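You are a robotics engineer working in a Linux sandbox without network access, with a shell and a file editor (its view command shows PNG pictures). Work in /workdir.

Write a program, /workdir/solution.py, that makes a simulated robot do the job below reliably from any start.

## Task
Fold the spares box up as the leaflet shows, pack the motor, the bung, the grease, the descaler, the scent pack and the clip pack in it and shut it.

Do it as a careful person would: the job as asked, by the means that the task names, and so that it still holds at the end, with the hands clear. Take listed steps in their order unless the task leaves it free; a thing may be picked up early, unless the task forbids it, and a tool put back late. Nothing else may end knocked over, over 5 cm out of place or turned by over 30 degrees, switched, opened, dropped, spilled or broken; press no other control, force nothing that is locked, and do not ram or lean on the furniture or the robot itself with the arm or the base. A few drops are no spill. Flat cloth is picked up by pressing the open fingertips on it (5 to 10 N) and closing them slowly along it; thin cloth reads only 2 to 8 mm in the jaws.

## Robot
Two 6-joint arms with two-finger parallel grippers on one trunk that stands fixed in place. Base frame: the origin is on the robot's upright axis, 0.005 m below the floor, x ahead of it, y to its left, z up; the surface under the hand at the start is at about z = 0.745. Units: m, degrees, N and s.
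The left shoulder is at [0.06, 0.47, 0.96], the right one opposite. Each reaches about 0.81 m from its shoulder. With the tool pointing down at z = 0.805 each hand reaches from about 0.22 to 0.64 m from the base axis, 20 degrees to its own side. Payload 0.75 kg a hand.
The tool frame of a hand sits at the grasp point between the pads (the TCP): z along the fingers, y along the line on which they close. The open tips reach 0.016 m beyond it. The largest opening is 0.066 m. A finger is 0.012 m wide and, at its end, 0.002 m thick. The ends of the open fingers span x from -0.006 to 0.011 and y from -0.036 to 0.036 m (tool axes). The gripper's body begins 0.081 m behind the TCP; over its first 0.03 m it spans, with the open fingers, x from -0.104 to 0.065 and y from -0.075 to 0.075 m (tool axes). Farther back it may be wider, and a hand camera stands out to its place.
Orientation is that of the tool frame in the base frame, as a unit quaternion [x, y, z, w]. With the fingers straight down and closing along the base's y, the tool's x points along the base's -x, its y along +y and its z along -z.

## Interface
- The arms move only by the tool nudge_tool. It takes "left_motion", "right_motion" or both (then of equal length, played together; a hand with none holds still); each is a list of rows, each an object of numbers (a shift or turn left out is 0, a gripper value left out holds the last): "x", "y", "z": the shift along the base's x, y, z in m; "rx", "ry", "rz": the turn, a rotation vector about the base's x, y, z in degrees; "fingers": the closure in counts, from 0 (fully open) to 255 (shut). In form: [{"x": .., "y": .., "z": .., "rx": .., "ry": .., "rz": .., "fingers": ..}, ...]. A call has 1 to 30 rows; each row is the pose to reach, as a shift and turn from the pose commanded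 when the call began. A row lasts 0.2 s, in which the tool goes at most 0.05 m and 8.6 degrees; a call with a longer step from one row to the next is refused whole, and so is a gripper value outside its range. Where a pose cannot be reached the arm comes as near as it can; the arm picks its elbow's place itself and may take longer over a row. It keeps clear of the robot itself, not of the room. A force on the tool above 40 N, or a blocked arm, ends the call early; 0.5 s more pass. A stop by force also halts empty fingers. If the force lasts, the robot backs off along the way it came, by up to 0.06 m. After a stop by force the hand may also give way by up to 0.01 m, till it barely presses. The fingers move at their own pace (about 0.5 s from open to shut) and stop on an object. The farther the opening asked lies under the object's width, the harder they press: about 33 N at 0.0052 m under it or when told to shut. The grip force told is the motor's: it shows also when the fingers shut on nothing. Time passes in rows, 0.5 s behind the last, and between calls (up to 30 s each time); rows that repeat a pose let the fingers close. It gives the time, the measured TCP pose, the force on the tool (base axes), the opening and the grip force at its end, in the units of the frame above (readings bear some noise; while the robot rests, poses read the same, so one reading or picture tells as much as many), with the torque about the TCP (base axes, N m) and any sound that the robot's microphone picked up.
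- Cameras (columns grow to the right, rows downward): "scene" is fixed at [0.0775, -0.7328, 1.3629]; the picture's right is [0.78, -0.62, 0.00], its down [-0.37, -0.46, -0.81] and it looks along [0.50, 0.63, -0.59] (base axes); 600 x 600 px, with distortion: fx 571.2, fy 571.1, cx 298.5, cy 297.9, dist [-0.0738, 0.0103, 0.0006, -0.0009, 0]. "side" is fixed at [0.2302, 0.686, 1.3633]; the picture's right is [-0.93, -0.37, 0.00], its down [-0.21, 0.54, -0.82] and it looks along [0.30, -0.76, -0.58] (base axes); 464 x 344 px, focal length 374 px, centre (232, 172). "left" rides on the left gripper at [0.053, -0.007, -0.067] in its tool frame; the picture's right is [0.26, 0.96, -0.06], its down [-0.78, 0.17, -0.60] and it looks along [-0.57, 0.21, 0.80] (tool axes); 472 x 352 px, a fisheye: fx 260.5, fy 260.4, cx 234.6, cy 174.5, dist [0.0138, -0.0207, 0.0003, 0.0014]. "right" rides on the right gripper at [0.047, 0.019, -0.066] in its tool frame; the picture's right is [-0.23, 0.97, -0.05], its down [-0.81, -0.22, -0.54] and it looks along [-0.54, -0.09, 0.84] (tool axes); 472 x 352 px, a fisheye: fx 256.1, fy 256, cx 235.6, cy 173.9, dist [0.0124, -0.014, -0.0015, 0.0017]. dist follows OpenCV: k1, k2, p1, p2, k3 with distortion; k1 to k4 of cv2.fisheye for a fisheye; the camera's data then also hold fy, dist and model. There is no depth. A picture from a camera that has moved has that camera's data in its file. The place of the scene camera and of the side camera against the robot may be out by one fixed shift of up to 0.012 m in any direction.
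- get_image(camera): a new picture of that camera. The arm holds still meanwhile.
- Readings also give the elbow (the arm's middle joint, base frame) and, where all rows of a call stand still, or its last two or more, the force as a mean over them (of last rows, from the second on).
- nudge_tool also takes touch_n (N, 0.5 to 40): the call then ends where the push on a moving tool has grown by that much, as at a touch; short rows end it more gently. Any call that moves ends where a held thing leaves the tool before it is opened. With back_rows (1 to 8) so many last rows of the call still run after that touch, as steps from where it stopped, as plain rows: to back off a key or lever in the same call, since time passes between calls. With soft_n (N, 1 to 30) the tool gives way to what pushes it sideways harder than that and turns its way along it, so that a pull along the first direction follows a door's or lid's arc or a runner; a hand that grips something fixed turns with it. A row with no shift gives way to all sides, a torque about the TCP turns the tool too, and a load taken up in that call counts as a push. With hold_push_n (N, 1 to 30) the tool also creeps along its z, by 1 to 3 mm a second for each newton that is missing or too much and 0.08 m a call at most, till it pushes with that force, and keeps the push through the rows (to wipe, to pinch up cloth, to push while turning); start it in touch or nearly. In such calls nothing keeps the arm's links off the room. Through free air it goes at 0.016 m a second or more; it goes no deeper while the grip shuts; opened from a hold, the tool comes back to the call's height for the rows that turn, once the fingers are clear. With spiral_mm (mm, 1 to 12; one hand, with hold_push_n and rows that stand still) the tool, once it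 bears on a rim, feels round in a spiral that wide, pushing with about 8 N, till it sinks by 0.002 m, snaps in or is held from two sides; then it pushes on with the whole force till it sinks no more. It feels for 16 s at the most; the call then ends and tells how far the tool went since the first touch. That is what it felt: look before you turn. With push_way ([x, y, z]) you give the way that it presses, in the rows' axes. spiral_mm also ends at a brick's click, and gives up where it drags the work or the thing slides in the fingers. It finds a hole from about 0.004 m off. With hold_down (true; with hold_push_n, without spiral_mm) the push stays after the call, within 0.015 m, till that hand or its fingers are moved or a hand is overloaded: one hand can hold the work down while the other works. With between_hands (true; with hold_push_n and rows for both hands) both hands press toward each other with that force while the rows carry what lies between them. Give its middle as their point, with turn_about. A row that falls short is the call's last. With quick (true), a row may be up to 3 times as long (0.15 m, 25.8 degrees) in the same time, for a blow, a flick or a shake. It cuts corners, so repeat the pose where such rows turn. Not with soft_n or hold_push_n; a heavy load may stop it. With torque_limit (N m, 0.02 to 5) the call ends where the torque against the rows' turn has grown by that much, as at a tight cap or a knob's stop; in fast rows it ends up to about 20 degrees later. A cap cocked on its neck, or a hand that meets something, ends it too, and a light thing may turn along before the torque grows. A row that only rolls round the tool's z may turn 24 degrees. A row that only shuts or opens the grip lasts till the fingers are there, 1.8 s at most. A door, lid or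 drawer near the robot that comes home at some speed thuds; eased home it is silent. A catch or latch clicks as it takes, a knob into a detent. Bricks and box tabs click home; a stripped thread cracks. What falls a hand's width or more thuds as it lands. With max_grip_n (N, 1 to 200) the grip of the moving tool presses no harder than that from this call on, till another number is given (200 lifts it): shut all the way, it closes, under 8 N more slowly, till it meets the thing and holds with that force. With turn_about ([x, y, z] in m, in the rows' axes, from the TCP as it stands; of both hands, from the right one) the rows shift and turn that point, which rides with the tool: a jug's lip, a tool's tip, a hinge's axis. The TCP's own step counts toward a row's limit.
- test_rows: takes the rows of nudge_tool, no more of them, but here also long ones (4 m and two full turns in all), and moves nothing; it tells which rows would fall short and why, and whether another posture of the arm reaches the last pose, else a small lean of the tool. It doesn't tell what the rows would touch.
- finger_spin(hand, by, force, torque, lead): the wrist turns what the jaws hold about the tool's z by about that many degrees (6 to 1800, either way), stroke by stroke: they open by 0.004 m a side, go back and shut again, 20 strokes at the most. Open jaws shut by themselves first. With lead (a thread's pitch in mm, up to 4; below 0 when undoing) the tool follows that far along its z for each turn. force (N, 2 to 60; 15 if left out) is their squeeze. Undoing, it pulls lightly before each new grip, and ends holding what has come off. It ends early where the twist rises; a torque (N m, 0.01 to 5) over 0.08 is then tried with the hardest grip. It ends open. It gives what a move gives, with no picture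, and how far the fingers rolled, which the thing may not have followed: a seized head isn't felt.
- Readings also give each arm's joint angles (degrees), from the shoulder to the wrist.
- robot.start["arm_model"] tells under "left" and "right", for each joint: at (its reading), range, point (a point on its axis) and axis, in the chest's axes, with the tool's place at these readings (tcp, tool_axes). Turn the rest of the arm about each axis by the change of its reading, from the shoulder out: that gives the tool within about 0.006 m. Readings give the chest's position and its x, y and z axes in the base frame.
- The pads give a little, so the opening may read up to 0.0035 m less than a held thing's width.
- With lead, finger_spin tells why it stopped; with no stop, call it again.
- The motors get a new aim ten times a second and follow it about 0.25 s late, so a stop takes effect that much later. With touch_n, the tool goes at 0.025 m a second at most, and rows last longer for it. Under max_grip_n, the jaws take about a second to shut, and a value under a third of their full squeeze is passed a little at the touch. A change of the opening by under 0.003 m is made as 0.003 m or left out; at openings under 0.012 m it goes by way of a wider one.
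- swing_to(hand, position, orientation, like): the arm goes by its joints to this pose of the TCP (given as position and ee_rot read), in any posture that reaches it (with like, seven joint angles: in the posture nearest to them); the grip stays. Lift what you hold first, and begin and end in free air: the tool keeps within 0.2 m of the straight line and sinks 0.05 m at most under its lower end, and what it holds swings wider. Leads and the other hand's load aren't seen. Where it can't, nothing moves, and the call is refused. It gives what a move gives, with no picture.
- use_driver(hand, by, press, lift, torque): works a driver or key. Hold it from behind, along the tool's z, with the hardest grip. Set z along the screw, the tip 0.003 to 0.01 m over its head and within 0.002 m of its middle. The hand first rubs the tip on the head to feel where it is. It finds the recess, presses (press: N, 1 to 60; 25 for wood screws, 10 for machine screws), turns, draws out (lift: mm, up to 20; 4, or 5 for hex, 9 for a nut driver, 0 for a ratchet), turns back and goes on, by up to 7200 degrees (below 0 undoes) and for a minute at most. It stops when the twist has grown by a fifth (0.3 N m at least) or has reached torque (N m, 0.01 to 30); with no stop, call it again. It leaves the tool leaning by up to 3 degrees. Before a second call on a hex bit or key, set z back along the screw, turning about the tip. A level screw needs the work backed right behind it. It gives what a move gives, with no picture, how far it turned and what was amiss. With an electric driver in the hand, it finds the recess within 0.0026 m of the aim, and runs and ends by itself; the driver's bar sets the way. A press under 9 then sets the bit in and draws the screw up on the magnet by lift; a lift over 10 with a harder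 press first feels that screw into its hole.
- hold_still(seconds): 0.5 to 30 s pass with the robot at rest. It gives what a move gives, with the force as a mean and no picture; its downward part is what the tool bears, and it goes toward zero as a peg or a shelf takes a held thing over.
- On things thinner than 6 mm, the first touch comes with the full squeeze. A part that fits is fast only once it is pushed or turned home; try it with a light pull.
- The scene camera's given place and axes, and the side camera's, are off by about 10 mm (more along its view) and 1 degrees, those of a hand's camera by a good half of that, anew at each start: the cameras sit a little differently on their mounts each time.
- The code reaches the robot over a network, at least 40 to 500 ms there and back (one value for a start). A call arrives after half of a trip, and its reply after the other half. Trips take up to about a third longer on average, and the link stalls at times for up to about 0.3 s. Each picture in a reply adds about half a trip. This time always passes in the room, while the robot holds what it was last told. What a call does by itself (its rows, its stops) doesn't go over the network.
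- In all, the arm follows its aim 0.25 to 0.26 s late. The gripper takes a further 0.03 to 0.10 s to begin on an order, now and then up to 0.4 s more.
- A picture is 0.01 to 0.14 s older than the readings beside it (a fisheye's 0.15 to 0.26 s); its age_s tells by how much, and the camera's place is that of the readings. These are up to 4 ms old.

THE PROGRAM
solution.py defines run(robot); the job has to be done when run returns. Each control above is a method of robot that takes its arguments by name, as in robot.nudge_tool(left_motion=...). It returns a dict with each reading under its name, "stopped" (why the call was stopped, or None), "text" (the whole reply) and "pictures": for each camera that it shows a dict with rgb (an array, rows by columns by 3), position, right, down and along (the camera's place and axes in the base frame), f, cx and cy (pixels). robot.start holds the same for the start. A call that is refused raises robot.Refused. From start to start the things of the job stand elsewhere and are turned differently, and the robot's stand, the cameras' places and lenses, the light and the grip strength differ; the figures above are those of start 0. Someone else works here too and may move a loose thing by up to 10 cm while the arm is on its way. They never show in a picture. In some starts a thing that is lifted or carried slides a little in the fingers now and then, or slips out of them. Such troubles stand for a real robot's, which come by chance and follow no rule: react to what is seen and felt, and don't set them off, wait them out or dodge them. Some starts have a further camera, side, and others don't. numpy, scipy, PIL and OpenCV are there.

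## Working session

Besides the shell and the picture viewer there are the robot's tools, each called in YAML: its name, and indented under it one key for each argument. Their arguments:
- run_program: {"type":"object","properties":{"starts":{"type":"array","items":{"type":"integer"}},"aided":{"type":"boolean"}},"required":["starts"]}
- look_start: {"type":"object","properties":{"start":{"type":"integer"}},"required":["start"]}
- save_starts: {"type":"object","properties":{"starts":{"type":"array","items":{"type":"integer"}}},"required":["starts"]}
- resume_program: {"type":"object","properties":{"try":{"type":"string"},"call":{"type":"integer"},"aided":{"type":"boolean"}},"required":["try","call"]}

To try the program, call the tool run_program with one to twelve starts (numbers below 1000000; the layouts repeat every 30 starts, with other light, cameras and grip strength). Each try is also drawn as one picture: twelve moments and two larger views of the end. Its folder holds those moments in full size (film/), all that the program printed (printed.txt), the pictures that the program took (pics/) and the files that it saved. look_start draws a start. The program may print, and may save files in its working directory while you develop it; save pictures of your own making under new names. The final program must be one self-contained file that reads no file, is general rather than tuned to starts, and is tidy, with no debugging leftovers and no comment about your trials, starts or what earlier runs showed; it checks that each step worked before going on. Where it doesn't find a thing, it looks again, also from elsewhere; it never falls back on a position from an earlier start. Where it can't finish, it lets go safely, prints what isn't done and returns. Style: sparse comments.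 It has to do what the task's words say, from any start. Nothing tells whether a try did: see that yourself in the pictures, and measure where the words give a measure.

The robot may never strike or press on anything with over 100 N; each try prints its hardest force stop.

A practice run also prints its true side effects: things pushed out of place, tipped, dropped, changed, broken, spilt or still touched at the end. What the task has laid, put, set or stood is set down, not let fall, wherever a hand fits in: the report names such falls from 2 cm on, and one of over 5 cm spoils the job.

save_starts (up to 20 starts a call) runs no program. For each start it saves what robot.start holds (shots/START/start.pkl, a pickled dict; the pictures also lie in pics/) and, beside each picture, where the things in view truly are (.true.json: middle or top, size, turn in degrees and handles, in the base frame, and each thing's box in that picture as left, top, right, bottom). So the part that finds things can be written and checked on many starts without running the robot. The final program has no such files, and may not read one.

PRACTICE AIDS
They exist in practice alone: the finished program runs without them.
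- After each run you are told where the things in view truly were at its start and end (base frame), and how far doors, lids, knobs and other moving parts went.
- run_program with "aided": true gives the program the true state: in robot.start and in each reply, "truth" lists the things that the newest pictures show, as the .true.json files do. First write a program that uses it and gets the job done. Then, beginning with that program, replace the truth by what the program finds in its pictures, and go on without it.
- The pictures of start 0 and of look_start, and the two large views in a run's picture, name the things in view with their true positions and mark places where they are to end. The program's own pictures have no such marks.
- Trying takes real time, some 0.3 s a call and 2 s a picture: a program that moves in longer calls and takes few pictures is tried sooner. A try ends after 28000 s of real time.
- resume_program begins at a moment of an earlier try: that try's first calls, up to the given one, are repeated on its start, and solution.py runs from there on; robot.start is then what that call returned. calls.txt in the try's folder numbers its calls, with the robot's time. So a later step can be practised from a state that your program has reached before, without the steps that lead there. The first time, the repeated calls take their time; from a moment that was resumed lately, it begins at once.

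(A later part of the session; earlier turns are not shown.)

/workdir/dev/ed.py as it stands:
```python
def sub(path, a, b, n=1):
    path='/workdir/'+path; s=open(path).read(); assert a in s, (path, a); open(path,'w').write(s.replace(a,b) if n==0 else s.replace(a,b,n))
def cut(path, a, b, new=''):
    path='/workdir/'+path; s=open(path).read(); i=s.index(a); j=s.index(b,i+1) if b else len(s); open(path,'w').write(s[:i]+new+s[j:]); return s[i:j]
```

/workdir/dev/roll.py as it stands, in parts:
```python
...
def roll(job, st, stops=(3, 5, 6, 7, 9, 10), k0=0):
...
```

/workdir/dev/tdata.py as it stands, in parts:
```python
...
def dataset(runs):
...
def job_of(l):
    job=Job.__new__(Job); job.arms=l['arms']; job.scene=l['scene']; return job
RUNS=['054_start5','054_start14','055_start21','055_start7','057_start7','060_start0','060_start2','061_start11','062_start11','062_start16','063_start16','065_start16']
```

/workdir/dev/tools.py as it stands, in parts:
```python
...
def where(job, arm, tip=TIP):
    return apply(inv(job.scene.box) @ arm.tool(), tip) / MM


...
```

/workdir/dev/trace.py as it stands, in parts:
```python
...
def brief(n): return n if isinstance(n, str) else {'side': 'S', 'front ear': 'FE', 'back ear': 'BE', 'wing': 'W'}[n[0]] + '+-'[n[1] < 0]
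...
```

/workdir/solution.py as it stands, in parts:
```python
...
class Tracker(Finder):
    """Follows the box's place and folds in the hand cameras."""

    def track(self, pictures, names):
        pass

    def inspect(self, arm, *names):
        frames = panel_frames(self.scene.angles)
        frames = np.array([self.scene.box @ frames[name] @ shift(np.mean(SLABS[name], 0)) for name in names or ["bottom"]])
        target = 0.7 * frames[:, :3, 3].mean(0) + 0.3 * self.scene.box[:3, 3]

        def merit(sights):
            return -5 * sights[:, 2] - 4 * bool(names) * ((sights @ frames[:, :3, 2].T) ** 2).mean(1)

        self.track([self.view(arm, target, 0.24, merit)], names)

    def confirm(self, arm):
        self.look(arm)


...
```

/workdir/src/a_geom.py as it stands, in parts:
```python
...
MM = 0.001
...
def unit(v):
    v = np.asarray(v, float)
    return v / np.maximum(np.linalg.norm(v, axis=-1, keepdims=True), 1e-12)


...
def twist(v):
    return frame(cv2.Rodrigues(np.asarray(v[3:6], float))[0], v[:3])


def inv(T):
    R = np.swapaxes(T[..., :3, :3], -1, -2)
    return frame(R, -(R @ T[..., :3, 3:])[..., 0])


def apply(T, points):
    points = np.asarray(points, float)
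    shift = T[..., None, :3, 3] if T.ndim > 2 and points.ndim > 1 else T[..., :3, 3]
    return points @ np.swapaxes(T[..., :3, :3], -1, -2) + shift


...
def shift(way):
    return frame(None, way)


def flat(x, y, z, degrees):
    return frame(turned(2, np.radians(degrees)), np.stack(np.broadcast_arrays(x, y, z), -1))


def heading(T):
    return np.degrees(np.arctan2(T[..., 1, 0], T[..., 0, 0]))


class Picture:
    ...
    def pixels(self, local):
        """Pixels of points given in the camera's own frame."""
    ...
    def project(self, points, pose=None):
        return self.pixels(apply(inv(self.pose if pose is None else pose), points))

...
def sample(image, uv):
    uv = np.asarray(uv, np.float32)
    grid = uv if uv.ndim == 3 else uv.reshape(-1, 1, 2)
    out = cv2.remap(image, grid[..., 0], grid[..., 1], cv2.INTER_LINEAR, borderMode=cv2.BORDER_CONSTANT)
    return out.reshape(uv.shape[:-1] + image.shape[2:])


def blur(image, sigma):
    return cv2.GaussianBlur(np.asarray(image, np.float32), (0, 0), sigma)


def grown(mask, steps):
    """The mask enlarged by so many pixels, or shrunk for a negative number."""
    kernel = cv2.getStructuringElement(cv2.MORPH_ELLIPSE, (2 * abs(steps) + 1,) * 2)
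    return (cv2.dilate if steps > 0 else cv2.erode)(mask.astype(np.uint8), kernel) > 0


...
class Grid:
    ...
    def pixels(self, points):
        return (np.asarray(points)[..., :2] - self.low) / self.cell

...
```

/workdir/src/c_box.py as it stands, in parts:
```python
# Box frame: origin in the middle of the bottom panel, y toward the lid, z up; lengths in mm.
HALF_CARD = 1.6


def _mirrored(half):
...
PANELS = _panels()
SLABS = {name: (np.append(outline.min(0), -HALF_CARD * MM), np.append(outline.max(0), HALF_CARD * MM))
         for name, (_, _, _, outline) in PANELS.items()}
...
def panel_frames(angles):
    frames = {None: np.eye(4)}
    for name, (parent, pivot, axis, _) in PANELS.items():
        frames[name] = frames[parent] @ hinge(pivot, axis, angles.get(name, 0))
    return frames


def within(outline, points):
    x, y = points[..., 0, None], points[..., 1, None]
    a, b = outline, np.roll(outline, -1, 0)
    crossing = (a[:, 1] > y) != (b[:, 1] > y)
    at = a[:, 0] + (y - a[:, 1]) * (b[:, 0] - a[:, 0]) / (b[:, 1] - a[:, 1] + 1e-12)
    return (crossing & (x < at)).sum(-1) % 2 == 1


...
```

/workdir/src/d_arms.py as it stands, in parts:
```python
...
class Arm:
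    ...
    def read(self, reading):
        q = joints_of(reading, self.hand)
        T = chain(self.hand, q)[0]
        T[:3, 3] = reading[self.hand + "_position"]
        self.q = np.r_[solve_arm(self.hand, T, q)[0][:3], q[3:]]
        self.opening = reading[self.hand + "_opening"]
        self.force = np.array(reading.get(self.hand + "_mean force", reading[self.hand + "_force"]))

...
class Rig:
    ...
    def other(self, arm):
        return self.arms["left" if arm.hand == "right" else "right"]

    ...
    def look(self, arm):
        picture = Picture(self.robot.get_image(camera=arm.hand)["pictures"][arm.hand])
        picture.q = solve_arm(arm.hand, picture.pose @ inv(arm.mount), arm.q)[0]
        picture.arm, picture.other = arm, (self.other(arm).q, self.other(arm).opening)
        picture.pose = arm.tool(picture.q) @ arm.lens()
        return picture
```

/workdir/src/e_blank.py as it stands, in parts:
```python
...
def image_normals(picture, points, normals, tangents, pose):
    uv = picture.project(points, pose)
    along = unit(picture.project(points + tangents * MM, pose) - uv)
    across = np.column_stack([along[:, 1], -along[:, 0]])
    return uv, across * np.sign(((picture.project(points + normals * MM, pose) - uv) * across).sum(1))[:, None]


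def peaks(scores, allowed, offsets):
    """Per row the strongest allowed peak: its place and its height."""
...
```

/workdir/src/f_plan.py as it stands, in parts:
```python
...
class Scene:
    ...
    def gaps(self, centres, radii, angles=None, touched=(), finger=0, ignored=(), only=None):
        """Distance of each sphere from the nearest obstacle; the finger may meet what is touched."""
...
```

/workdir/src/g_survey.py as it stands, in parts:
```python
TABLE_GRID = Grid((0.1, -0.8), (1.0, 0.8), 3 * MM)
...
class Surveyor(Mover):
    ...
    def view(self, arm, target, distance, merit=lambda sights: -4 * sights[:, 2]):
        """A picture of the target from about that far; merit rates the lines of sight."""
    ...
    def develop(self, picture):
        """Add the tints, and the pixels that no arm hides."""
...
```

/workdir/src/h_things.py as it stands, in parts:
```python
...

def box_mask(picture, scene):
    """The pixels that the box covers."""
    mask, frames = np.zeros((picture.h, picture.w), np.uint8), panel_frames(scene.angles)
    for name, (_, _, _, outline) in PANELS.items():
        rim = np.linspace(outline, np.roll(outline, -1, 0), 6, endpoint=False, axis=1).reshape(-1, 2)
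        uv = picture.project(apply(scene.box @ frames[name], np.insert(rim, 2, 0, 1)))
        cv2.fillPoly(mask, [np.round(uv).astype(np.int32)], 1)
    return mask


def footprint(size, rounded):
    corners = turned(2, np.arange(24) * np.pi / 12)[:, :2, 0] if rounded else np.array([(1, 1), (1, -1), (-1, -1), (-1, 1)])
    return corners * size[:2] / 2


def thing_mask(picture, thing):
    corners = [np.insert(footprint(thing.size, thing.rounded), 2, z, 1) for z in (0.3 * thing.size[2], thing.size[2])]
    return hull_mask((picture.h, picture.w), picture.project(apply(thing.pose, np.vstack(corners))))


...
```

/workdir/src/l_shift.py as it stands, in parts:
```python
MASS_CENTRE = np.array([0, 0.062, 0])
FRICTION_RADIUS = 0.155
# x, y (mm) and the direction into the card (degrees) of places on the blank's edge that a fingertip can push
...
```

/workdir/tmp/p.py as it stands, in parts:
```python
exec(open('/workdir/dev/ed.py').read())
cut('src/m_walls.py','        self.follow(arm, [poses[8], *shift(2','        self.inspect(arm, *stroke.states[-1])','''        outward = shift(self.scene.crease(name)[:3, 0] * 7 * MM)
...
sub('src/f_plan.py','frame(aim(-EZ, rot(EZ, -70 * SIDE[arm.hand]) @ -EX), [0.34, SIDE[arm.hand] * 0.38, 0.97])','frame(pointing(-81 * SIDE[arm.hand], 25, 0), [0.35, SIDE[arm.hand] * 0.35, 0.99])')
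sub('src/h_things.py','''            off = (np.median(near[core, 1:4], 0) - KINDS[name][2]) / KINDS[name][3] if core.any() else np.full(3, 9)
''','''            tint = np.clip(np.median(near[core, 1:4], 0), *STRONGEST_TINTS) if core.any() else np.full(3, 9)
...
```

View /workdir/tmp/a.png

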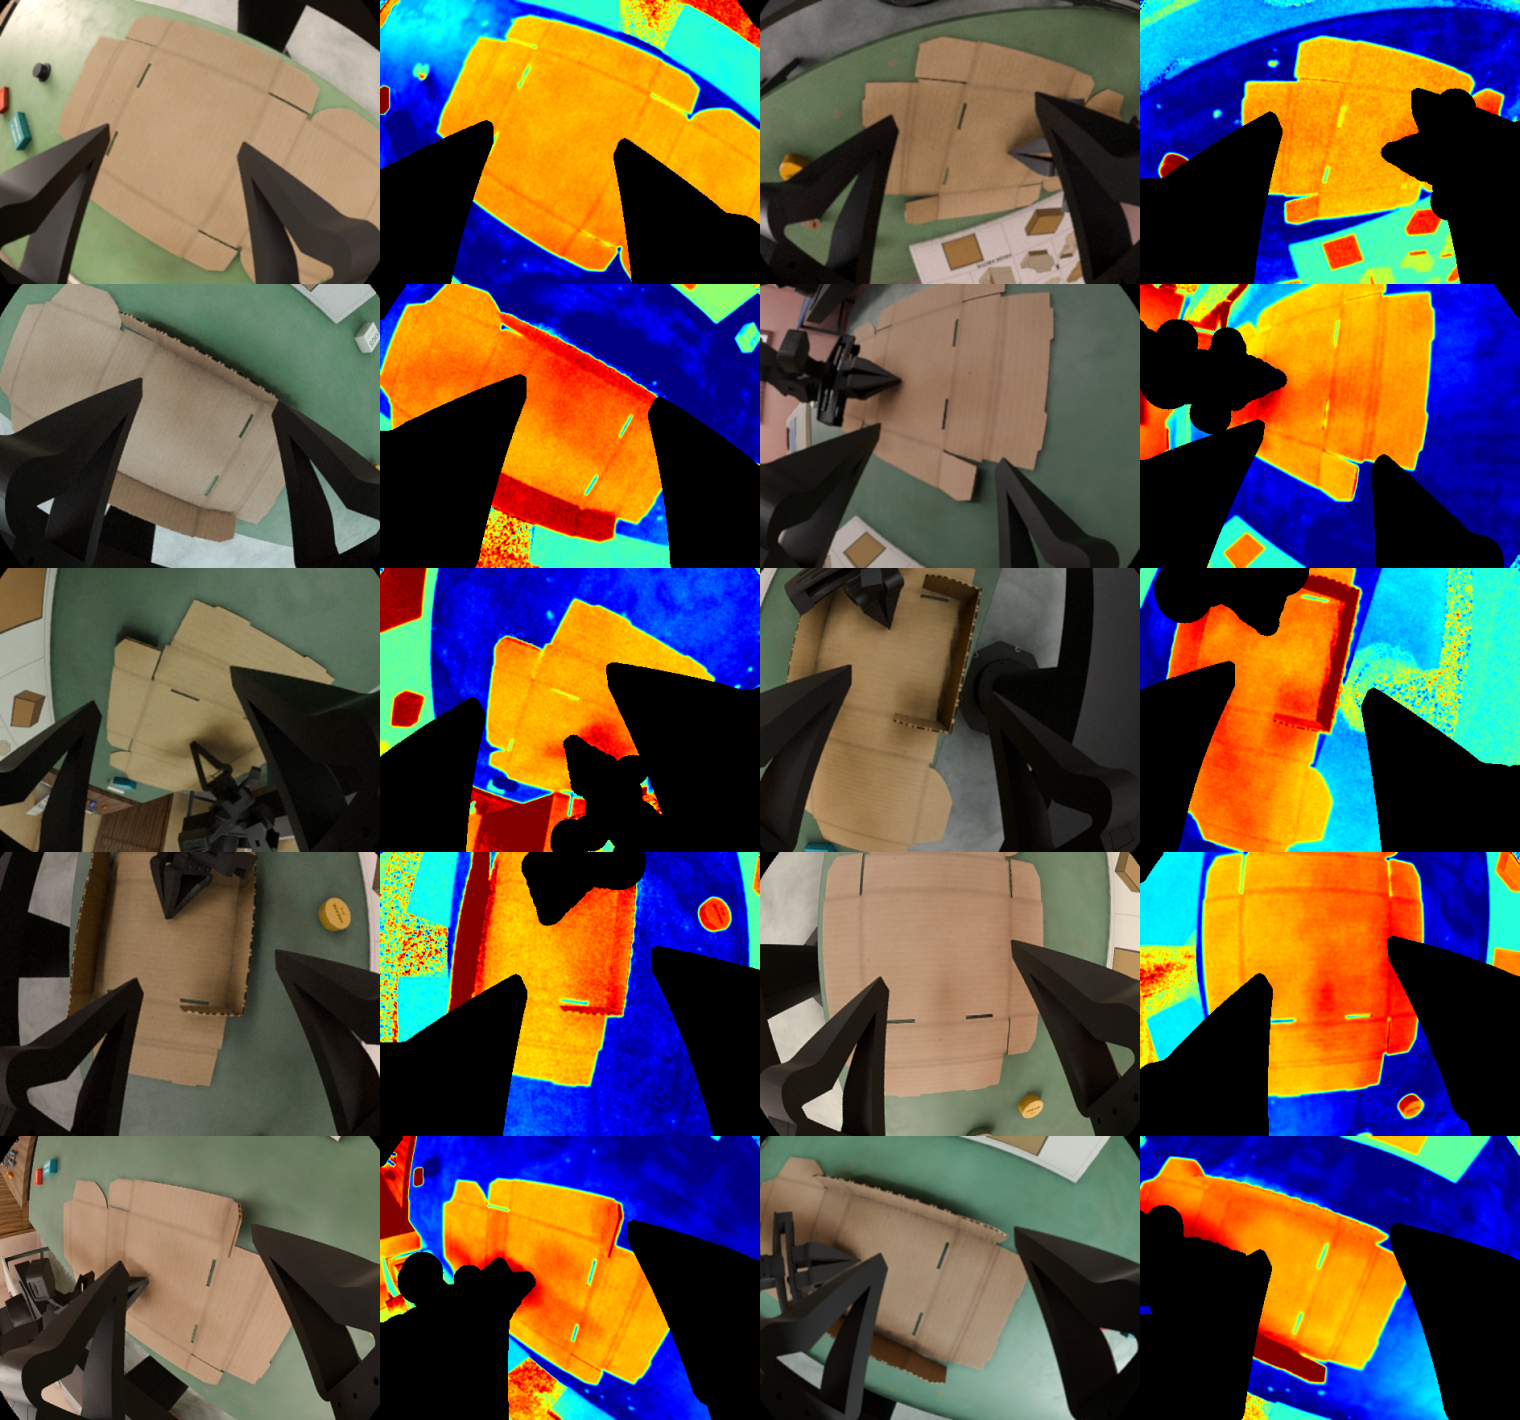

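```bash
cd /workdir && cat > src/i_track.py <<'P'
FOLDS = list(PANELS)[1:]


def _faces():
    """The planes that bound each panel as a convex slab, and the panel of each."""
    planes = []
    for k, (_, _, _, outline) in enumerate(PANELS.values()):
        hull = cv2.convexHull(np.float32(outline))[:, 0]
        normals = unit(np.roll(hull, -1, 0) - hull)[:, ::-1] * [1, -1]
        planes += [(*n, 0, -n @ p, k) for n, p in zip(normals, hull)] + [(0, 0, s, -HALF_CARD * MM, k) for s in (-1, 1)]
    return np.array(planes)[:, :4], np.array(planes)[:, 4].astype(int)


def _lines(step=7 * MM):
    """Points along the panels' edges on both faces: place, direction, panel, and whether the edge is a cut."""
    lines = []
    for k, (_, _, _, outline) in enumerate(PANELS.values()):
        for a, b in zip(outline, np.roll(outline, -1, 0)):
            count, way = round(np.linalg.norm(b - a) / step), unit(b - a)
            for p in np.linspace(a, b, 2 * count + 1)[1::2]:
                out = way[::-1] * [MM, -MM]
                cut = not any(within(other[3], p + 0.3 * out) for other in PANELS.values())
                lines += [((*p - (not cut) * HALF_CARD * out, HALF_CARD * MM), (*way, 0), k, cut),
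                          ((*p, -HALF_CARD * MM), (*way, 0), k, cut)]
    return map(np.array, zip(*lines))


FACE_PLANES, FACE_PANELS = _faces()
LINE_POINTS, LINE_WAYS, LINE_PANELS, LINE_CUT = _lines()


def posed(box, angles):
    return box @ np.array(list(panel_frames(angles).values())[1:])


def line_points(frames, chosen=slice(None), along=0):
    T = frames[LINE_PANELS[chosen]]
    return np.einsum("nij,nj->ni", T[:, :3, :3], LINE_POINTS[chosen] + along * LINE_WAYS[chosen]) + T[:, :3, 3]


def first_hit(frames, eye, points):
    """At what share of the way from the eye to each point the card is met."""
    planes = np.einsum("ni,nij->nj", FACE_PLANES, inv(frames)[FACE_PANELS])
    slopes = np.float32(planes[:, :3]) @ np.float32(points - eye).T + np.float32(1e-12)
    shares, starts = np.float32(-planes @ np.append(eye, 1))[:, None] / slopes, np.unique(FACE_PANELS, return_index=True)[1][1:]
    entry = np.array([part.max(0) for part in np.split(np.where(slopes < 0, shares, 0), starts)])
    leave = np.array([part.min(0) for part in np.split(np.where(slopes > 0, shares, 99), starts)])
    return np.where(entry < leave, entry, np.inf).min(0)


class Sight:
    """What one picture shows of the card."""

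    def __init__(self, picture, scene):
        self.picture, self.eye, arm = picture, picture.pose[:3, 3], picture.arm
        card = np.clip((picture.tint[..., 0] - arm.table[0]) / (arm.card[0] - arm.table[0]), 0, 1.1)
        clear = picture.clear > 0
        for thing in scene.things:
            if apply(inv(picture.pose), thing.pose[:3, 3])[2] > 0.05 and not thing.packed:
                clear &= ~grown(thing_mask(picture, thing), 4)
        self.layers = np.dstack([card, np.log(blur(picture.rgb.mean(2), 0.6) + 15), clear]).astype(np.float32)
        rays = picture.rays(np.dstack(np.indices(card.shape)[::-1])) @ picture.pose[:3, :3].T
        ground = self.eye + rays * (self.eye[2] - scene.table) / np.maximum(-rays[..., 2:], 0.01)
        bare = (TABLE_GRID.read(scene.inland, ground) > 0) & (scene.gaps(ground, np.zeros(1), only=scene.blocks) > 0)
        exposed = (picture.rgb.max(2) < 252) & (blur(picture.rgb.max(2), 2) > 14)
        self.votes = (np.clip((card - 0.65) / 0.25, -1, np.where(bare, 1, 0.3)) * clear * exposed).astype(np.float32)

    def edges(self, frames):
        """The line points that the card does not hide, a way across each, and 1 where that leads off the box."""
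        points = line_points(frames)
        chosen = np.flatnonzero(first_hit(frames, self.eye, points) > 0.996)
        points = points[chosen]
        across = unit(np.cross(line_points(frames, chosen, MM) - points, points - self.eye))
        beside = points + across * np.array([0.8, 4, -0.8, -4])[:, None, None] * MM
        free = np.isinf(first_hit(frames, self.eye, beside.reshape(-1, 3))).reshape(2, 2, -1).all(1)
        return chosen, across * np.where(free[1], -1, 1)[:, None], free.any(0)

    def match(self, frames, span):
        """Look for the box's edges within so many pixels of where they should be."""
        chosen, across, outer = self.edges(frames)
        points = line_points(frames, chosen)
        uv, normals = image_normals(self.picture, points, across, line_points(frames, chosen, 1) - points, None)
        offsets, along = np.arange(-span - 2.0, span + 3), np.arange(-3, 4, 2)[:, None, None] * normals[:, ::-1] * [1, -1]
        profiles = np.mean([sample(self.layers, (uv + side)[:, None] + normals[:, None] * offsets[:, None]) for side in along], 0)
        steps = profiles[:, :-2] - profiles[:, 2:]
        contrast = abs(steps[..., 1]) / 0.1
        contrast = np.where(outer[:, None], np.maximum(steps[..., 0] / 0.25 + 0.4 * np.tanh(contrast / 2), 0), contrast)
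        nearness = np.exp(-0.5 * (offsets[1:-1] / span) ** 2)
        moved, height = peaks(contrast * nearness, contrast > 0.15, offsets[1:-1])
        shown = profiles[..., 2].min(1) > 0.99
        return [v[shown] for v in (chosen, uv + normals * moved[:, None], normals, np.tanh(height), outer)]

    def rate(self, box, angles):
        frames = posed(box, angles)
        chosen, _, _, strength, outer = self.match(frames, 2)
        return (strength - 0.35) @ np.where(LINE_CUT[chosen] | outer, 1, 0.4) + self.votes[box_mask(self.picture, frames)].sum() / 40

    def rate_places(self, box, angles, places, width):
        """How well the card fills the box's outline, and no more, at each of the places."""
        frames = posed(box, angles)
        chosen, across, outer = self.edges(frames)
        points, across = line_points(frames, chosen)[outer][::2], across[outer][::2] * width
        points = apply(inv(box), np.vstack([points - across, points + across]))
        votes = sample(self.votes, self.picture.pixels(np.float32(apply(inv(self.picture.pose) @ places, points))))
        inner, outer = np.split(votes, 2, 1)
        return (inner - outer - abs(inner + outer) / 2).sum(1)


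def moved_box(box, x, y, degrees):
    return box @ shift(MASS_CENTRE) @ flat(x, y, 0, degrees) @ shift(-MASS_CENTRE)


def find_place(sights, box, angles, span):
    """The box's place within about that distance, from coarse to fine."""
    while span > 0.01:
        moves = (np.indices((15, 15, 9)).reshape(3, -1).T - [7, 7, 4]) / 7
        places = moved_box(box, *(moves * [span, span, 420 * span]).T)
        scores = sum(sight.rate_places(box, angles, places, max(span / 7, 3 * MM)) for sight in sights)
        box, span = places[np.argmax(scores - 4 * (moves ** 2).sum(1))], span / 3
    return box


def find_folds(sights, box, expected, names):
    angles = dict(expected)
    for name in names * min(len(names), 2):
        def rated(angle):
            return sum(s.rate(box, {**angles, name: angle}) for s in sights) - 2 * np.log1p(((angle - expected[name]) / 10) ** 2)

        angle = max([angles[name], *range(0, 112, 5)], key=rated)
        angles[name] = max(angle + np.arange(-3, 4, 1.5), key=rated)
    return angles


def fit_box(sights, box, angles, names):
    """Fit place and folds to the edges; gives them, their doubt (m, degrees), and how much of the outline was found."""
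    spread = np.r_[4 * MM, 4 * MM, 2, [10 if name in names else 3 for name in FOLDS], [0.003] * 3 * len(sights)]

    def state(x):
        x = x * spread
        return moved_box(box, *x[:3]), {**angles, **{name: angles[name] + a for name, a in zip(FOLDS, x[3:])}}

    def frames(x):
        shape, turns = posed(*state(x)), (x * spread)[3 + len(FOLDS):].reshape(-1, 3)
        return [shift(s.eye) @ twist([0, 0, 0, *turn]) @ shift(-s.eye) @ shape for s, turn in zip(sights, turns)]

    def misses(x):
        return np.concatenate([((s.picture.project(line_points(F, chosen)) - uv) * normals).sum(1)
                               for s, F, (chosen, uv, normals, _, _) in zip(sights, frames(x), matches)])

    x, units = np.zeros(len(spread)), np.eye(len(spread))
    for span in (6, 4, 3, 3, 2):
        matches = [s.match(F, span) for s, F in zip(sights, frames(x))]
        chosen, _, _, strength, outer = map(np.concatenate, zip(*matches))
        now, step = misses(x), 0 * x
        slopes = np.array([(misses(x + 0.01 * e) - now) / 0.01 for e in units]).T
        for _ in range(4):
            weights = strength * np.where(outer, 0.3, 0.1) / (1 + ((now + slopes @ step) / (span / 2.5)) ** 2)
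            doubt = np.linalg.inv(slopes.T * weights @ slopes + units)
            step = -doubt @ (slopes.T * weights @ now + x)
        x = x + step
    return *state(x), np.sqrt(doubt.diagonal()) * spread, (strength[outer] > 0.5).sum() / (outer.sum() + 5)


class Tracker(Finder):
    """Follows the box's place and folds in the hand cameras."""

    def track(self, pictures, names, span=0.03):
        scene = self.scene
        sights = [Sight(self.develop(p), scene) for p in pictures]
        box = find_place(sights, scene.box, scene.angles, span)
        angles = find_folds(sights, box, scene.angles, names)
        return fit_box(sights, box, angles, names)

    def inspect(self, arm, *names):
        frames = panel_frames(self.scene.angles)
        frames = np.array([self.scene.box @ frames[name] @ shift(np.mean(SLABS[name], 0)) for name in names or ["bottom"]])
        target = 0.7 * frames[:, :3, 3].mean(0) + 0.3 * self.scene.box[:3, 3]

        def merit(sights):
            return -5 * sights[:, 2] - 4 * bool(names) * ((sights @ frames[:, :3, 2].T) ** 2).mean(1)

        self.track([self.view(arm, target, 0.24, merit)], names)

    def confirm(self, arm):
        self.look(arm)
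P
python3 - <<'P'
exec(open('/workdir/dev/ed.py').read())
s=cut('src/i_track.py','def posed(','def line_points')
sub('src/c_box.py','def within(',s+'def within(')
sub('src/l_shift.py','MASS_CENTRE = np.array([0, 0.062, 0])\n','')
sub('src/c_box.py','HALF_CARD = 1.6\n','HALF_CARD = 1.6\nMASS_CENTRE = np.array([0, 62, 0]) * MM\n')
cut('src/h_things.py','def box_mask','def footprint','''def box_mask(picture, frames):
    """The pixels that the panels cover."""
    mask = np.zeros((picture.h, picture.w), np.uint8)
    for T, (_, _, _, outline) in zip(frames, PANELS.values()):
        rim = np.linspace(outline, np.roll(outline, -1, 0), 6, endpoint=False, axis=1).reshape(-1, 2)
        cv2.fillPoly(mask, [np.round(picture.project(rim @ T[:3, :2].T + T[:3, 3])).astype(np.int32)], 1)
    return mask > 0


''')
sub('src/h_things.py','box_mask(picture, scene)','box_mask(picture, posed(scene.box, scene.angles))')
P
cat > dev/tr.py <<'P'
exec(open('/workdir/dev/tdata.py').read())
import time, multiprocessing as mp
cv2.setNumThreads(1)
def one(l):
    job=job_of(l); t=time.time(); sc=job.scene
    box,angles,doubt,fit=job.track([l['picture']],tuple(l['names']))
    D=inv(l['box'])@box
    return dict(run=l['run'],n=l['n'],kind=l['kind'],names=l['names'],e=np.r_[D[:2,3]/MM,heading(D)],doubt=doubt,fit=fit,t=time.time()-t,box=box,angles=angles,true=l['angles'],sure=l['sure'],prior=dict(sc.angles))
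if __name__=='__main__':
    D=dataset(RUNS)[::int(sys.argv[1])]
    with mp.Pool(2) as pool: R=pool.map(one,D)
    _pk.dump(R,open('/workdir/tmp/tr.pkl','wb'))
    exec(open('/workdir/dev/trs.py').read())
P
cat > dev/trs.py <<'P'
for kind in ('inspect','confirm'):
    S=[r for r in R if r['kind']==kind]; E=np.array([r['e'] for r in S])
    print(kind,len(S),'t%.1f'%np.mean([r['t'] for r in S]),'pose 50/90/max',*np.percentile(abs(E),[50,90,100],axis=0),'fit',(100*np.percentile([r['fit'] for r in S],[0,5,50])).round())
G={}
for r in R:
    for n in r['names']:
        if n in r['sure']: G.setdefault(brief(n).strip('+-'),[]).append(r['angles'][n]-r['true'][n])
print(*['%s n%d b%.1f %s;'%(k,len(v),np.median(v),np.percentile(np.abs(v),[50,90,100])) for k,v in G.items()])
for r in R:
    bad=['%s%s %.0f>%.0f(%.0f)d%.1f'%('*'*(n in r['names']),brief(n),r['prior'][n],r['angles'][n],r['true'][n],r['doubt'][3+FOLDS.index(n)]) for n in r['sure'] if abs(r['angles'][n]-r['true'][n])>(5 if n in r['names'] else 9) and n not in ('rim','inner')]
    if bad or np.linalg.norm(r['e']*[1,1,2])>(4.5 if r['kind']=='inspect' else 8) or r['fit']<0.6: print(r['run'][:3]+r['run'][9:].rjust(3,'_'),r['n'],r['kind'][0],r['e'],'f%.2f'%r['fit'],*bad)
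P
OMP_NUM_THREADS=1 OPENBLAS_NUM_THREADS=1 python3 dev/tr.py 3
```

```text
inspect 72 t0.4 pose 50/90/max [0.6 0.6 0.3] [2.  1.9 0.7] [21.5  8.2  2.6] fit [57. 78. 94.]
confirm 44 t0.1 pose 50/90/max [0.5 0.8 0.2] [1.3 1.8 0.4] [1.4 3.1 0.5] fit [85. 92. 95.]
FE n16 b-0.0 [0.9 1.4 1.4]; S n36 b0.6 [ 0.7  5.2 28.7]; BE n3 b-0.6 [0.6 0.9 1. ]; front n6 b1.2 [ 1.7  8.8 13.8]; inner n3 b-8.2 [19.4 38.4 43.2]; rim n2 b16.6 [16.6 18.9 19.5]; W n2 b1.2 [1.2 1.6 1.7]; back n2 b1.0 [1.  1.4 1.5]; lid n1 b-1.2 [1.2 1.2 1.2];
054_14 210 i [-21.5  -0.5  -0.1] f0.57 *S- 95>92(63)d1.1
055_21 212 i [-0.7  0.9 -0.1] f0.94 FE- 15>14(2)d2.0
055_21 328 i [ 1.1  3.2 -0.2] f0.93 FE+ 89>92(78)d0.9
055_21 384 i [ 1.4 -8.2 -0.3] f0.85 *front 50>37(23)d1.4
055__7 210 i [-2.7  3.8  0.3] f0.90
057__7 255 i [-7.6  3.3 -1. ] f0.83 *S- 86>71(62)d0.9
057__7 287 i [-7.2  3.1 -1.2] f0.82 *S- 86>77(70)d0.8
060__0 249 i [0.  0.1 0.3] f0.95 FE+ 8>8(-2)d3.0
060__2 377 i [-0.  -0.8  0.2] f0.91 BE- 90>90(70)d1.5
060__2 392 i [-10.3   1.6  -2.6] f0.62 *S- 86>106(87)d1.1
060__2 423 c [-0.1  1.   0.1] f0.96 BE- 95>94(70)d2.8
060__2 459 i [-0.3 -0.5  0. ] f0.91 BE- 95>94(70)d1.6
```

```bash
cd /workdir && wc -l src/*.py dev/*.py && cat src/i_track.py
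```

```text
   180 src/a_geom.py
    75 src/b_kin.py
    90 src/c_box.py
   256 src/d_arms.py
   125 src/e_blank.py
   229 src/f_plan.py
   187 src/g_survey.py
   152 src/h_things.py
   181 src/i_track.py
   316 src/j_strokes.py
   142 src/k_pack.py
   122 src/l_shift.py
   268 src/m_walls.py
   123 src/n_lid.py
    97 src/z_job.py
     7 dev/aid.py
    27 dev/an1.py
    10 dev/an10.py
     9 dev/an11.py
    15 dev/an12.py
    19 dev/an13.py
    19 dev/an14.py
    11 dev/an15.py
    14 dev/an16.py
    17 dev/an17.py
    35 dev/an18.py
    20 dev/an2.py
    31 dev/an3.py
    24 dev/an4.py
    26 dev/an5.py
    38 dev/an6.py
    29 dev/an7.py
    17 dev/an8.py
    19 dev/an9.py
    19 dev/close.py
    66 dev/dry.py
    26 dev/e1.py
    33 dev/e10.py
    13 dev/e11.py
    33 dev/e12.py
     9 dev/e13.py
    32 dev/e14.py
     6 dev/e15.py
    15 dev/e16.py
    25 dev/e17.py
    16 dev/e18.py
    19 dev/e19.py
    21 dev/e2.py
    17 dev/e20.py
    17 dev/e21.py
    15 dev/e22.py
     3 dev/e23.py
    20 dev/e24.py
    15 dev/e25.py
    10 dev/e26.py
     9 dev/e3.py
    17 dev/e4.py
    17 dev/e5.py
    30 dev/e6.py
    39 dev/e7.py
    19 dev/e8.py
    29 dev/e9.py
     4 dev/ed.py
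     9 dev/fail.py
     7 dev/film.py
    27 dev/fit0.py
    93 dev/harness.py
    34 dev/lagan.py
    15 dev/lead.py
     5 dev/lg.py
    12 dev/lid.py
    17 dev/mont.py
    15 dev/off.py
    15 dev/pk.py
     9 dev/reach.py
     9 dev/rect.py
    71 dev/roll.py
    10 dev/shorts.py
    21 dev/tdata.py
    13 dev/tips.py
    55 dev/tools.py
    14 dev/top.py
    16 dev/top2.py
    16 dev/top3.py
    13 dev/tr.py
    78 dev/trace.py
    11 dev/trs.py
    23 dev/util.py
     8 dev/vw.py
    15 dev/why.py
     3 dev/x.py
  4158 total
FOLDS = list(PANELS)[1:]


def _faces():
    """The planes that bound each panel as a convex slab, and the panel of each."""
    planes = []
    for k, (_, _, _, outline) in enumerate(PANELS.values()):
        hull = cv2.convexHull(np.float32(outline))[:, 0]
        normals = unit(np.roll(hull, -1, 0) - hull)[:, ::-1] * [1, -1]
        planes += [(*n, 0, -n @ p, k) for n, p in zip(normals, hull)] + [(0, 0, s, -HALF_CARD * MM, k) for s in (-1, 1)]
    return np.array(planes)[:, :4], np.array(planes)[:, 4].astype(int)


def _lines(step=7 * MM):
    """Points along the panels' edges on both faces: place, direction, panel, and whether the edge is a cut."""
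    lines = []
    for k, (_, _, _, outline) in enumerate(PANELS.values()):
        for a, b in zip(outline, np.roll(outline, -1, 0)):
            count, way = round(np.linalg.norm(b - a) / step), unit(b - a)
            for p in np.linspace(a, b, 2 * count + 1)[1::2]:
                out = way[::-1] * [MM, -MM]
                cut = not any(within(other[3], p + 0.3 * out) for other in PANELS.values())
                lines += [((*p - (not cut) * HALF_CARD * out, HALF_CARD * MM), (*way, 0), k, cut),
                          ((*p, -HALF_CARD * MM), (*way, 0), k, cut)]
    return map(np.array, zip(*lines))


FACE_PLANES, FACE_PANELS = _faces()
LINE_POINTS, LINE_WAYS, LINE_PANELS, LINE_CUT = _lines()


def line_points(frames, chosen=slice(None), along=0):
    T = frames[LINE_PANELS[chosen]]
    return np.einsum("nij,nj->ni", T[:, :3, :3], LINE_POINTS[chosen] + along * LINE_WAYS[chosen]) + T[:, :3, 3]


def first_hit(frames, eye, points):
    """At what share of the way from the eye to each point the card is met."""
    planes = np.einsum("ni,nij->nj", FACE_PLANES, inv(frames)[FACE_PANELS])
    slopes = np.float32(planes[:, :3]) @ np.float32(points - eye).T + np.float32(1e-12)
    shares, starts = np.float32(-planes @ np.append(eye, 1))[:, None] / slopes, np.unique(FACE_PANELS, return_index=True)[1][1:]
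    entry = np.array([part.max(0) for part in np.split(np.where(slopes < 0, shares, 0), starts)])
    leave = np.array([part.min(0) for part in np.split(np.where(slopes > 0, shares, 99), starts)])
    return np.where(entry < leave, entry, np.inf).min(0)


class Sight:
    """What one picture shows of the card."""

    def __init__(self, picture, scene):
        self.picture, self.eye, arm = picture, picture.pose[:3, 3], picture.arm
        card = np.clip((picture.tint[..., 0] - arm.table[0]) / (arm.card[0] - arm.table[0]), 0, 1.1)
        clear = picture.clear > 0
        for thing in scene.things:
            if apply(inv(picture.pose), thing.pose[:3, 3])[2] > 0.05 and not thing.packed:
                clear &= ~grown(thing_mask(picture, thing), 4)
        self.layers = np.dstack([card, np.log(blur(picture.rgb.mean(2), 0.6) + 15), clear]).astype(np.float32)
        rays = picture.rays(np.dstack(np.indices(card.shape)[::-1])) @ picture.pose[:3, :3].T
        ground = self.eye + rays * (self.eye[2] - scene.table) / np.maximum(-rays[..., 2:], 0.01)
        bare = (TABLE_GRID.read(scene.inland, ground) > 0) & (scene.gaps(ground, np.zeros(1), only=scene.blocks) > 0)
        exposed = (picture.rgb.max(2) < 252) & (blur(picture.rgb.max(2), 2) > 14)
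        self.votes = (np.clip((card - 0.65) / 0.25, -1, np.where(bare, 1, 0.3)) * clear * exposed).astype(np.float32)

    def edges(self, frames):
        """The line points that the card does not hide, a way across each, and 1 where that leads off the box."""
        points = line_points(frames)
        chosen = np.flatnonzero(first_hit(frames, self.eye, points) > 0.996)
        points = points[chosen]
        across = unit(np.cross(line_points(frames, chosen, MM) - points, points - self.eye))
        beside = points + across * np.array([0.8, 4, -0.8, -4])[:, None, None] * MM
        free = np.isinf(first_hit(frames, self.eye, beside.reshape(-1, 3))).reshape(2, 2, -1).all(1)
        return chosen, across * np.where(free[1], -1, 1)[:, None], free.any(0)

    def match(self, frames, span):
        """Look for the box's edges within so many pixels of where they should be."""
        chosen, across, outer = self.edges(frames)
        points = line_points(frames, chosen)
        uv, normals = image_normals(self.picture, points, across, line_points(frames, chosen, 1) - points, None)
        offsets, along = np.arange(-span - 2.0, span + 3), np.arange(-3, 4, 2)[:, None, None] * normals[:, ::-1] * [1, -1]
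        profiles = np.mean([sample(self.layers, (uv + side)[:, None] + normals[:, None] * offsets[:, None]) for side in along], 0)
        steps = profiles[:, :-2] - profiles[:, 2:]
        contrast = abs(steps[..., 1]) / 0.1
        contrast = np.where(outer[:, None], np.maximum(steps[..., 0] / 0.25 + 0.4 * np.tanh(contrast / 2), 0), contrast)
        nearness = np.exp(-0.5 * (offsets[1:-1] / span) ** 2)
        moved, height = peaks(contrast * nearness, contrast > 0.15, offsets[1:-1])
        shown = profiles[..., 2].min(1) > 0.99
        return [v[shown] for v in (chosen, uv + normals * moved[:, None], normals, np.tanh(height), outer)]

    def rate(self, box, angles):
        frames = posed(box, angles)
        chosen, _, _, strength, outer = self.match(frames, 2)
        return (strength - 0.35) @ np.where(LINE_CUT[chosen] | outer, 1, 0.4) + self.votes[box_mask(self.picture, frames)].sum() / 40

    def rate_places(self, box, angles, places, width):
        """How well the card fills the box's outline, and no more, at each of the places."""
        frames = posed(box, angles)
        chosen, across, outer = self.edges(frames)
        points, across = line_points(frames, chosen)[outer][::2], across[outer][::2] * width
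        points = apply(inv(box), np.vstack([points - across, points + across]))
        votes = sample(self.votes, self.picture.pixels(np.float32(apply(inv(self.picture.pose) @ places, points))))
        inner, outer = np.split(votes, 2, 1)
        return (inner - outer - abs(inner + outer) / 2).sum(1)


def moved_box(box, x, y, degrees):
    return box @ shift(MASS_CENTRE) @ flat(x, y, 0, degrees) @ shift(-MASS_CENTRE)


def find_place(sights, box, angles, span):
    """The box's place within about that distance, from coarse to fine."""
    while span > 0.01:
        moves = (np.indices((15, 15, 9)).reshape(3, -1).T - [7, 7, 4]) / 7
        places = moved_box(box, *(moves * [span, span, 420 * span]).T)
        scores = sum(sight.rate_places(box, angles, places, max(span / 7, 3 * MM)) for sight in sights)
        box, span = places[np.argmax(scores - 4 * (moves ** 2).sum(1))], span / 3
    return box


def find_folds(sights, box, expected, names):
    angles = dict(expected)
    for name in names * min(len(names), 2):
        def rated(angle):
            return sum(s.rate(box, {**angles, name: angle}) for s in sights) - 2 * np.log1p(((angle - expected[name]) / 10) ** 2)

        angle = max([angles[name], *range(0, 112, 5)], key=rated)
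        angles[name] = max(angle + np.arange(-3, 4, 1.5), key=rated)
    return angles


def fit_box(sights, box, angles, names):
    """Fit place and folds to the edges; gives them, their doubt (m, degrees), and how much of the outline was found."""
    spread = np.r_[4 * MM, 4 * MM, 2, [10 if name in names else 3 for name in FOLDS], [0.003] * 3 * len(sights)]

    def state(x):
        x = x * spread
        return moved_box(box, *x[:3]), {**angles, **{name: angles[name] + a for name, a in zip(FOLDS, x[3:])}}

    def frames(x):
        shape, turns = posed(*state(x)), (x * spread)[3 + len(FOLDS):].reshape(-1, 3)
        return [shift(s.eye) @ twist([0, 0, 0, *turn]) @ shift(-s.eye) @ shape for s, turn in zip(sights, turns)]

    def misses(x):
        return np.concatenate([((s.picture.project(line_points(F, chosen)) - uv) * normals).sum(1)
                               for s, F, (chosen, uv, normals, _, _) in zip(sights, frames(x), matches)])

    x, units = np.zeros(len(spread)), np.eye(len(spread))
    for span in (6, 4, 3, 3, 2):
        matches = [s.match(F, span) for s, F in zip(sights, frames(x))]
        chosen, _, _, strength, outer = map(np.concatenate, zip(*matches))
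        now, step = misses(x), 0 * x
        slopes = np.array([(misses(x + 0.01 * e) - now) / 0.01 for e in units]).T
        for _ in range(4):
            weights = strength * np.where(outer, 0.3, 0.1) / (1 + ((now + slopes @ step) / (span / 2.5)) ** 2)
            doubt = np.linalg.inv(slopes.T * weights @ slopes + units)
            step = -doubt @ (slopes.T * weights @ now + x)
        x = x + step
    return *state(x), np.sqrt(doubt.diagonal()) * spread, (strength[outer] > 0.5).sum() / (outer.sum() + 5)


class Tracker(Finder):
    """Follows the box's place and folds in the hand cameras."""

    def track(self, pictures, names, span=0.03):
        scene = self.scene
        sights = [Sight(self.develop(p), scene) for p in pictures]
        box = find_place(sights, scene.box, scene.angles, span)
        angles = find_folds(sights, box, scene.angles, names)
        return fit_box(sights, box, angles, names)

    def inspect(self, arm, *names):
        frames = panel_frames(self.scene.angles)
        frames = np.array([self.scene.box @ frames[name] @ shift(np.mean(SLABS[name], 0)) for name in names or ["bottom"]])
        target = 0.7 * frames[:, :3, 3].mean(0) + 0.3 * self.scene.box[:3, 3]

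        def merit(sights):
            return -5 * sights[:, 2] - 4 * bool(names) * ((sights @ frames[:, :3, 2].T) ** 2).mean(1)

        self.track([self.view(arm, target, 0.24, merit)], names)

    def confirm(self, arm):
        self.look(arm)
```

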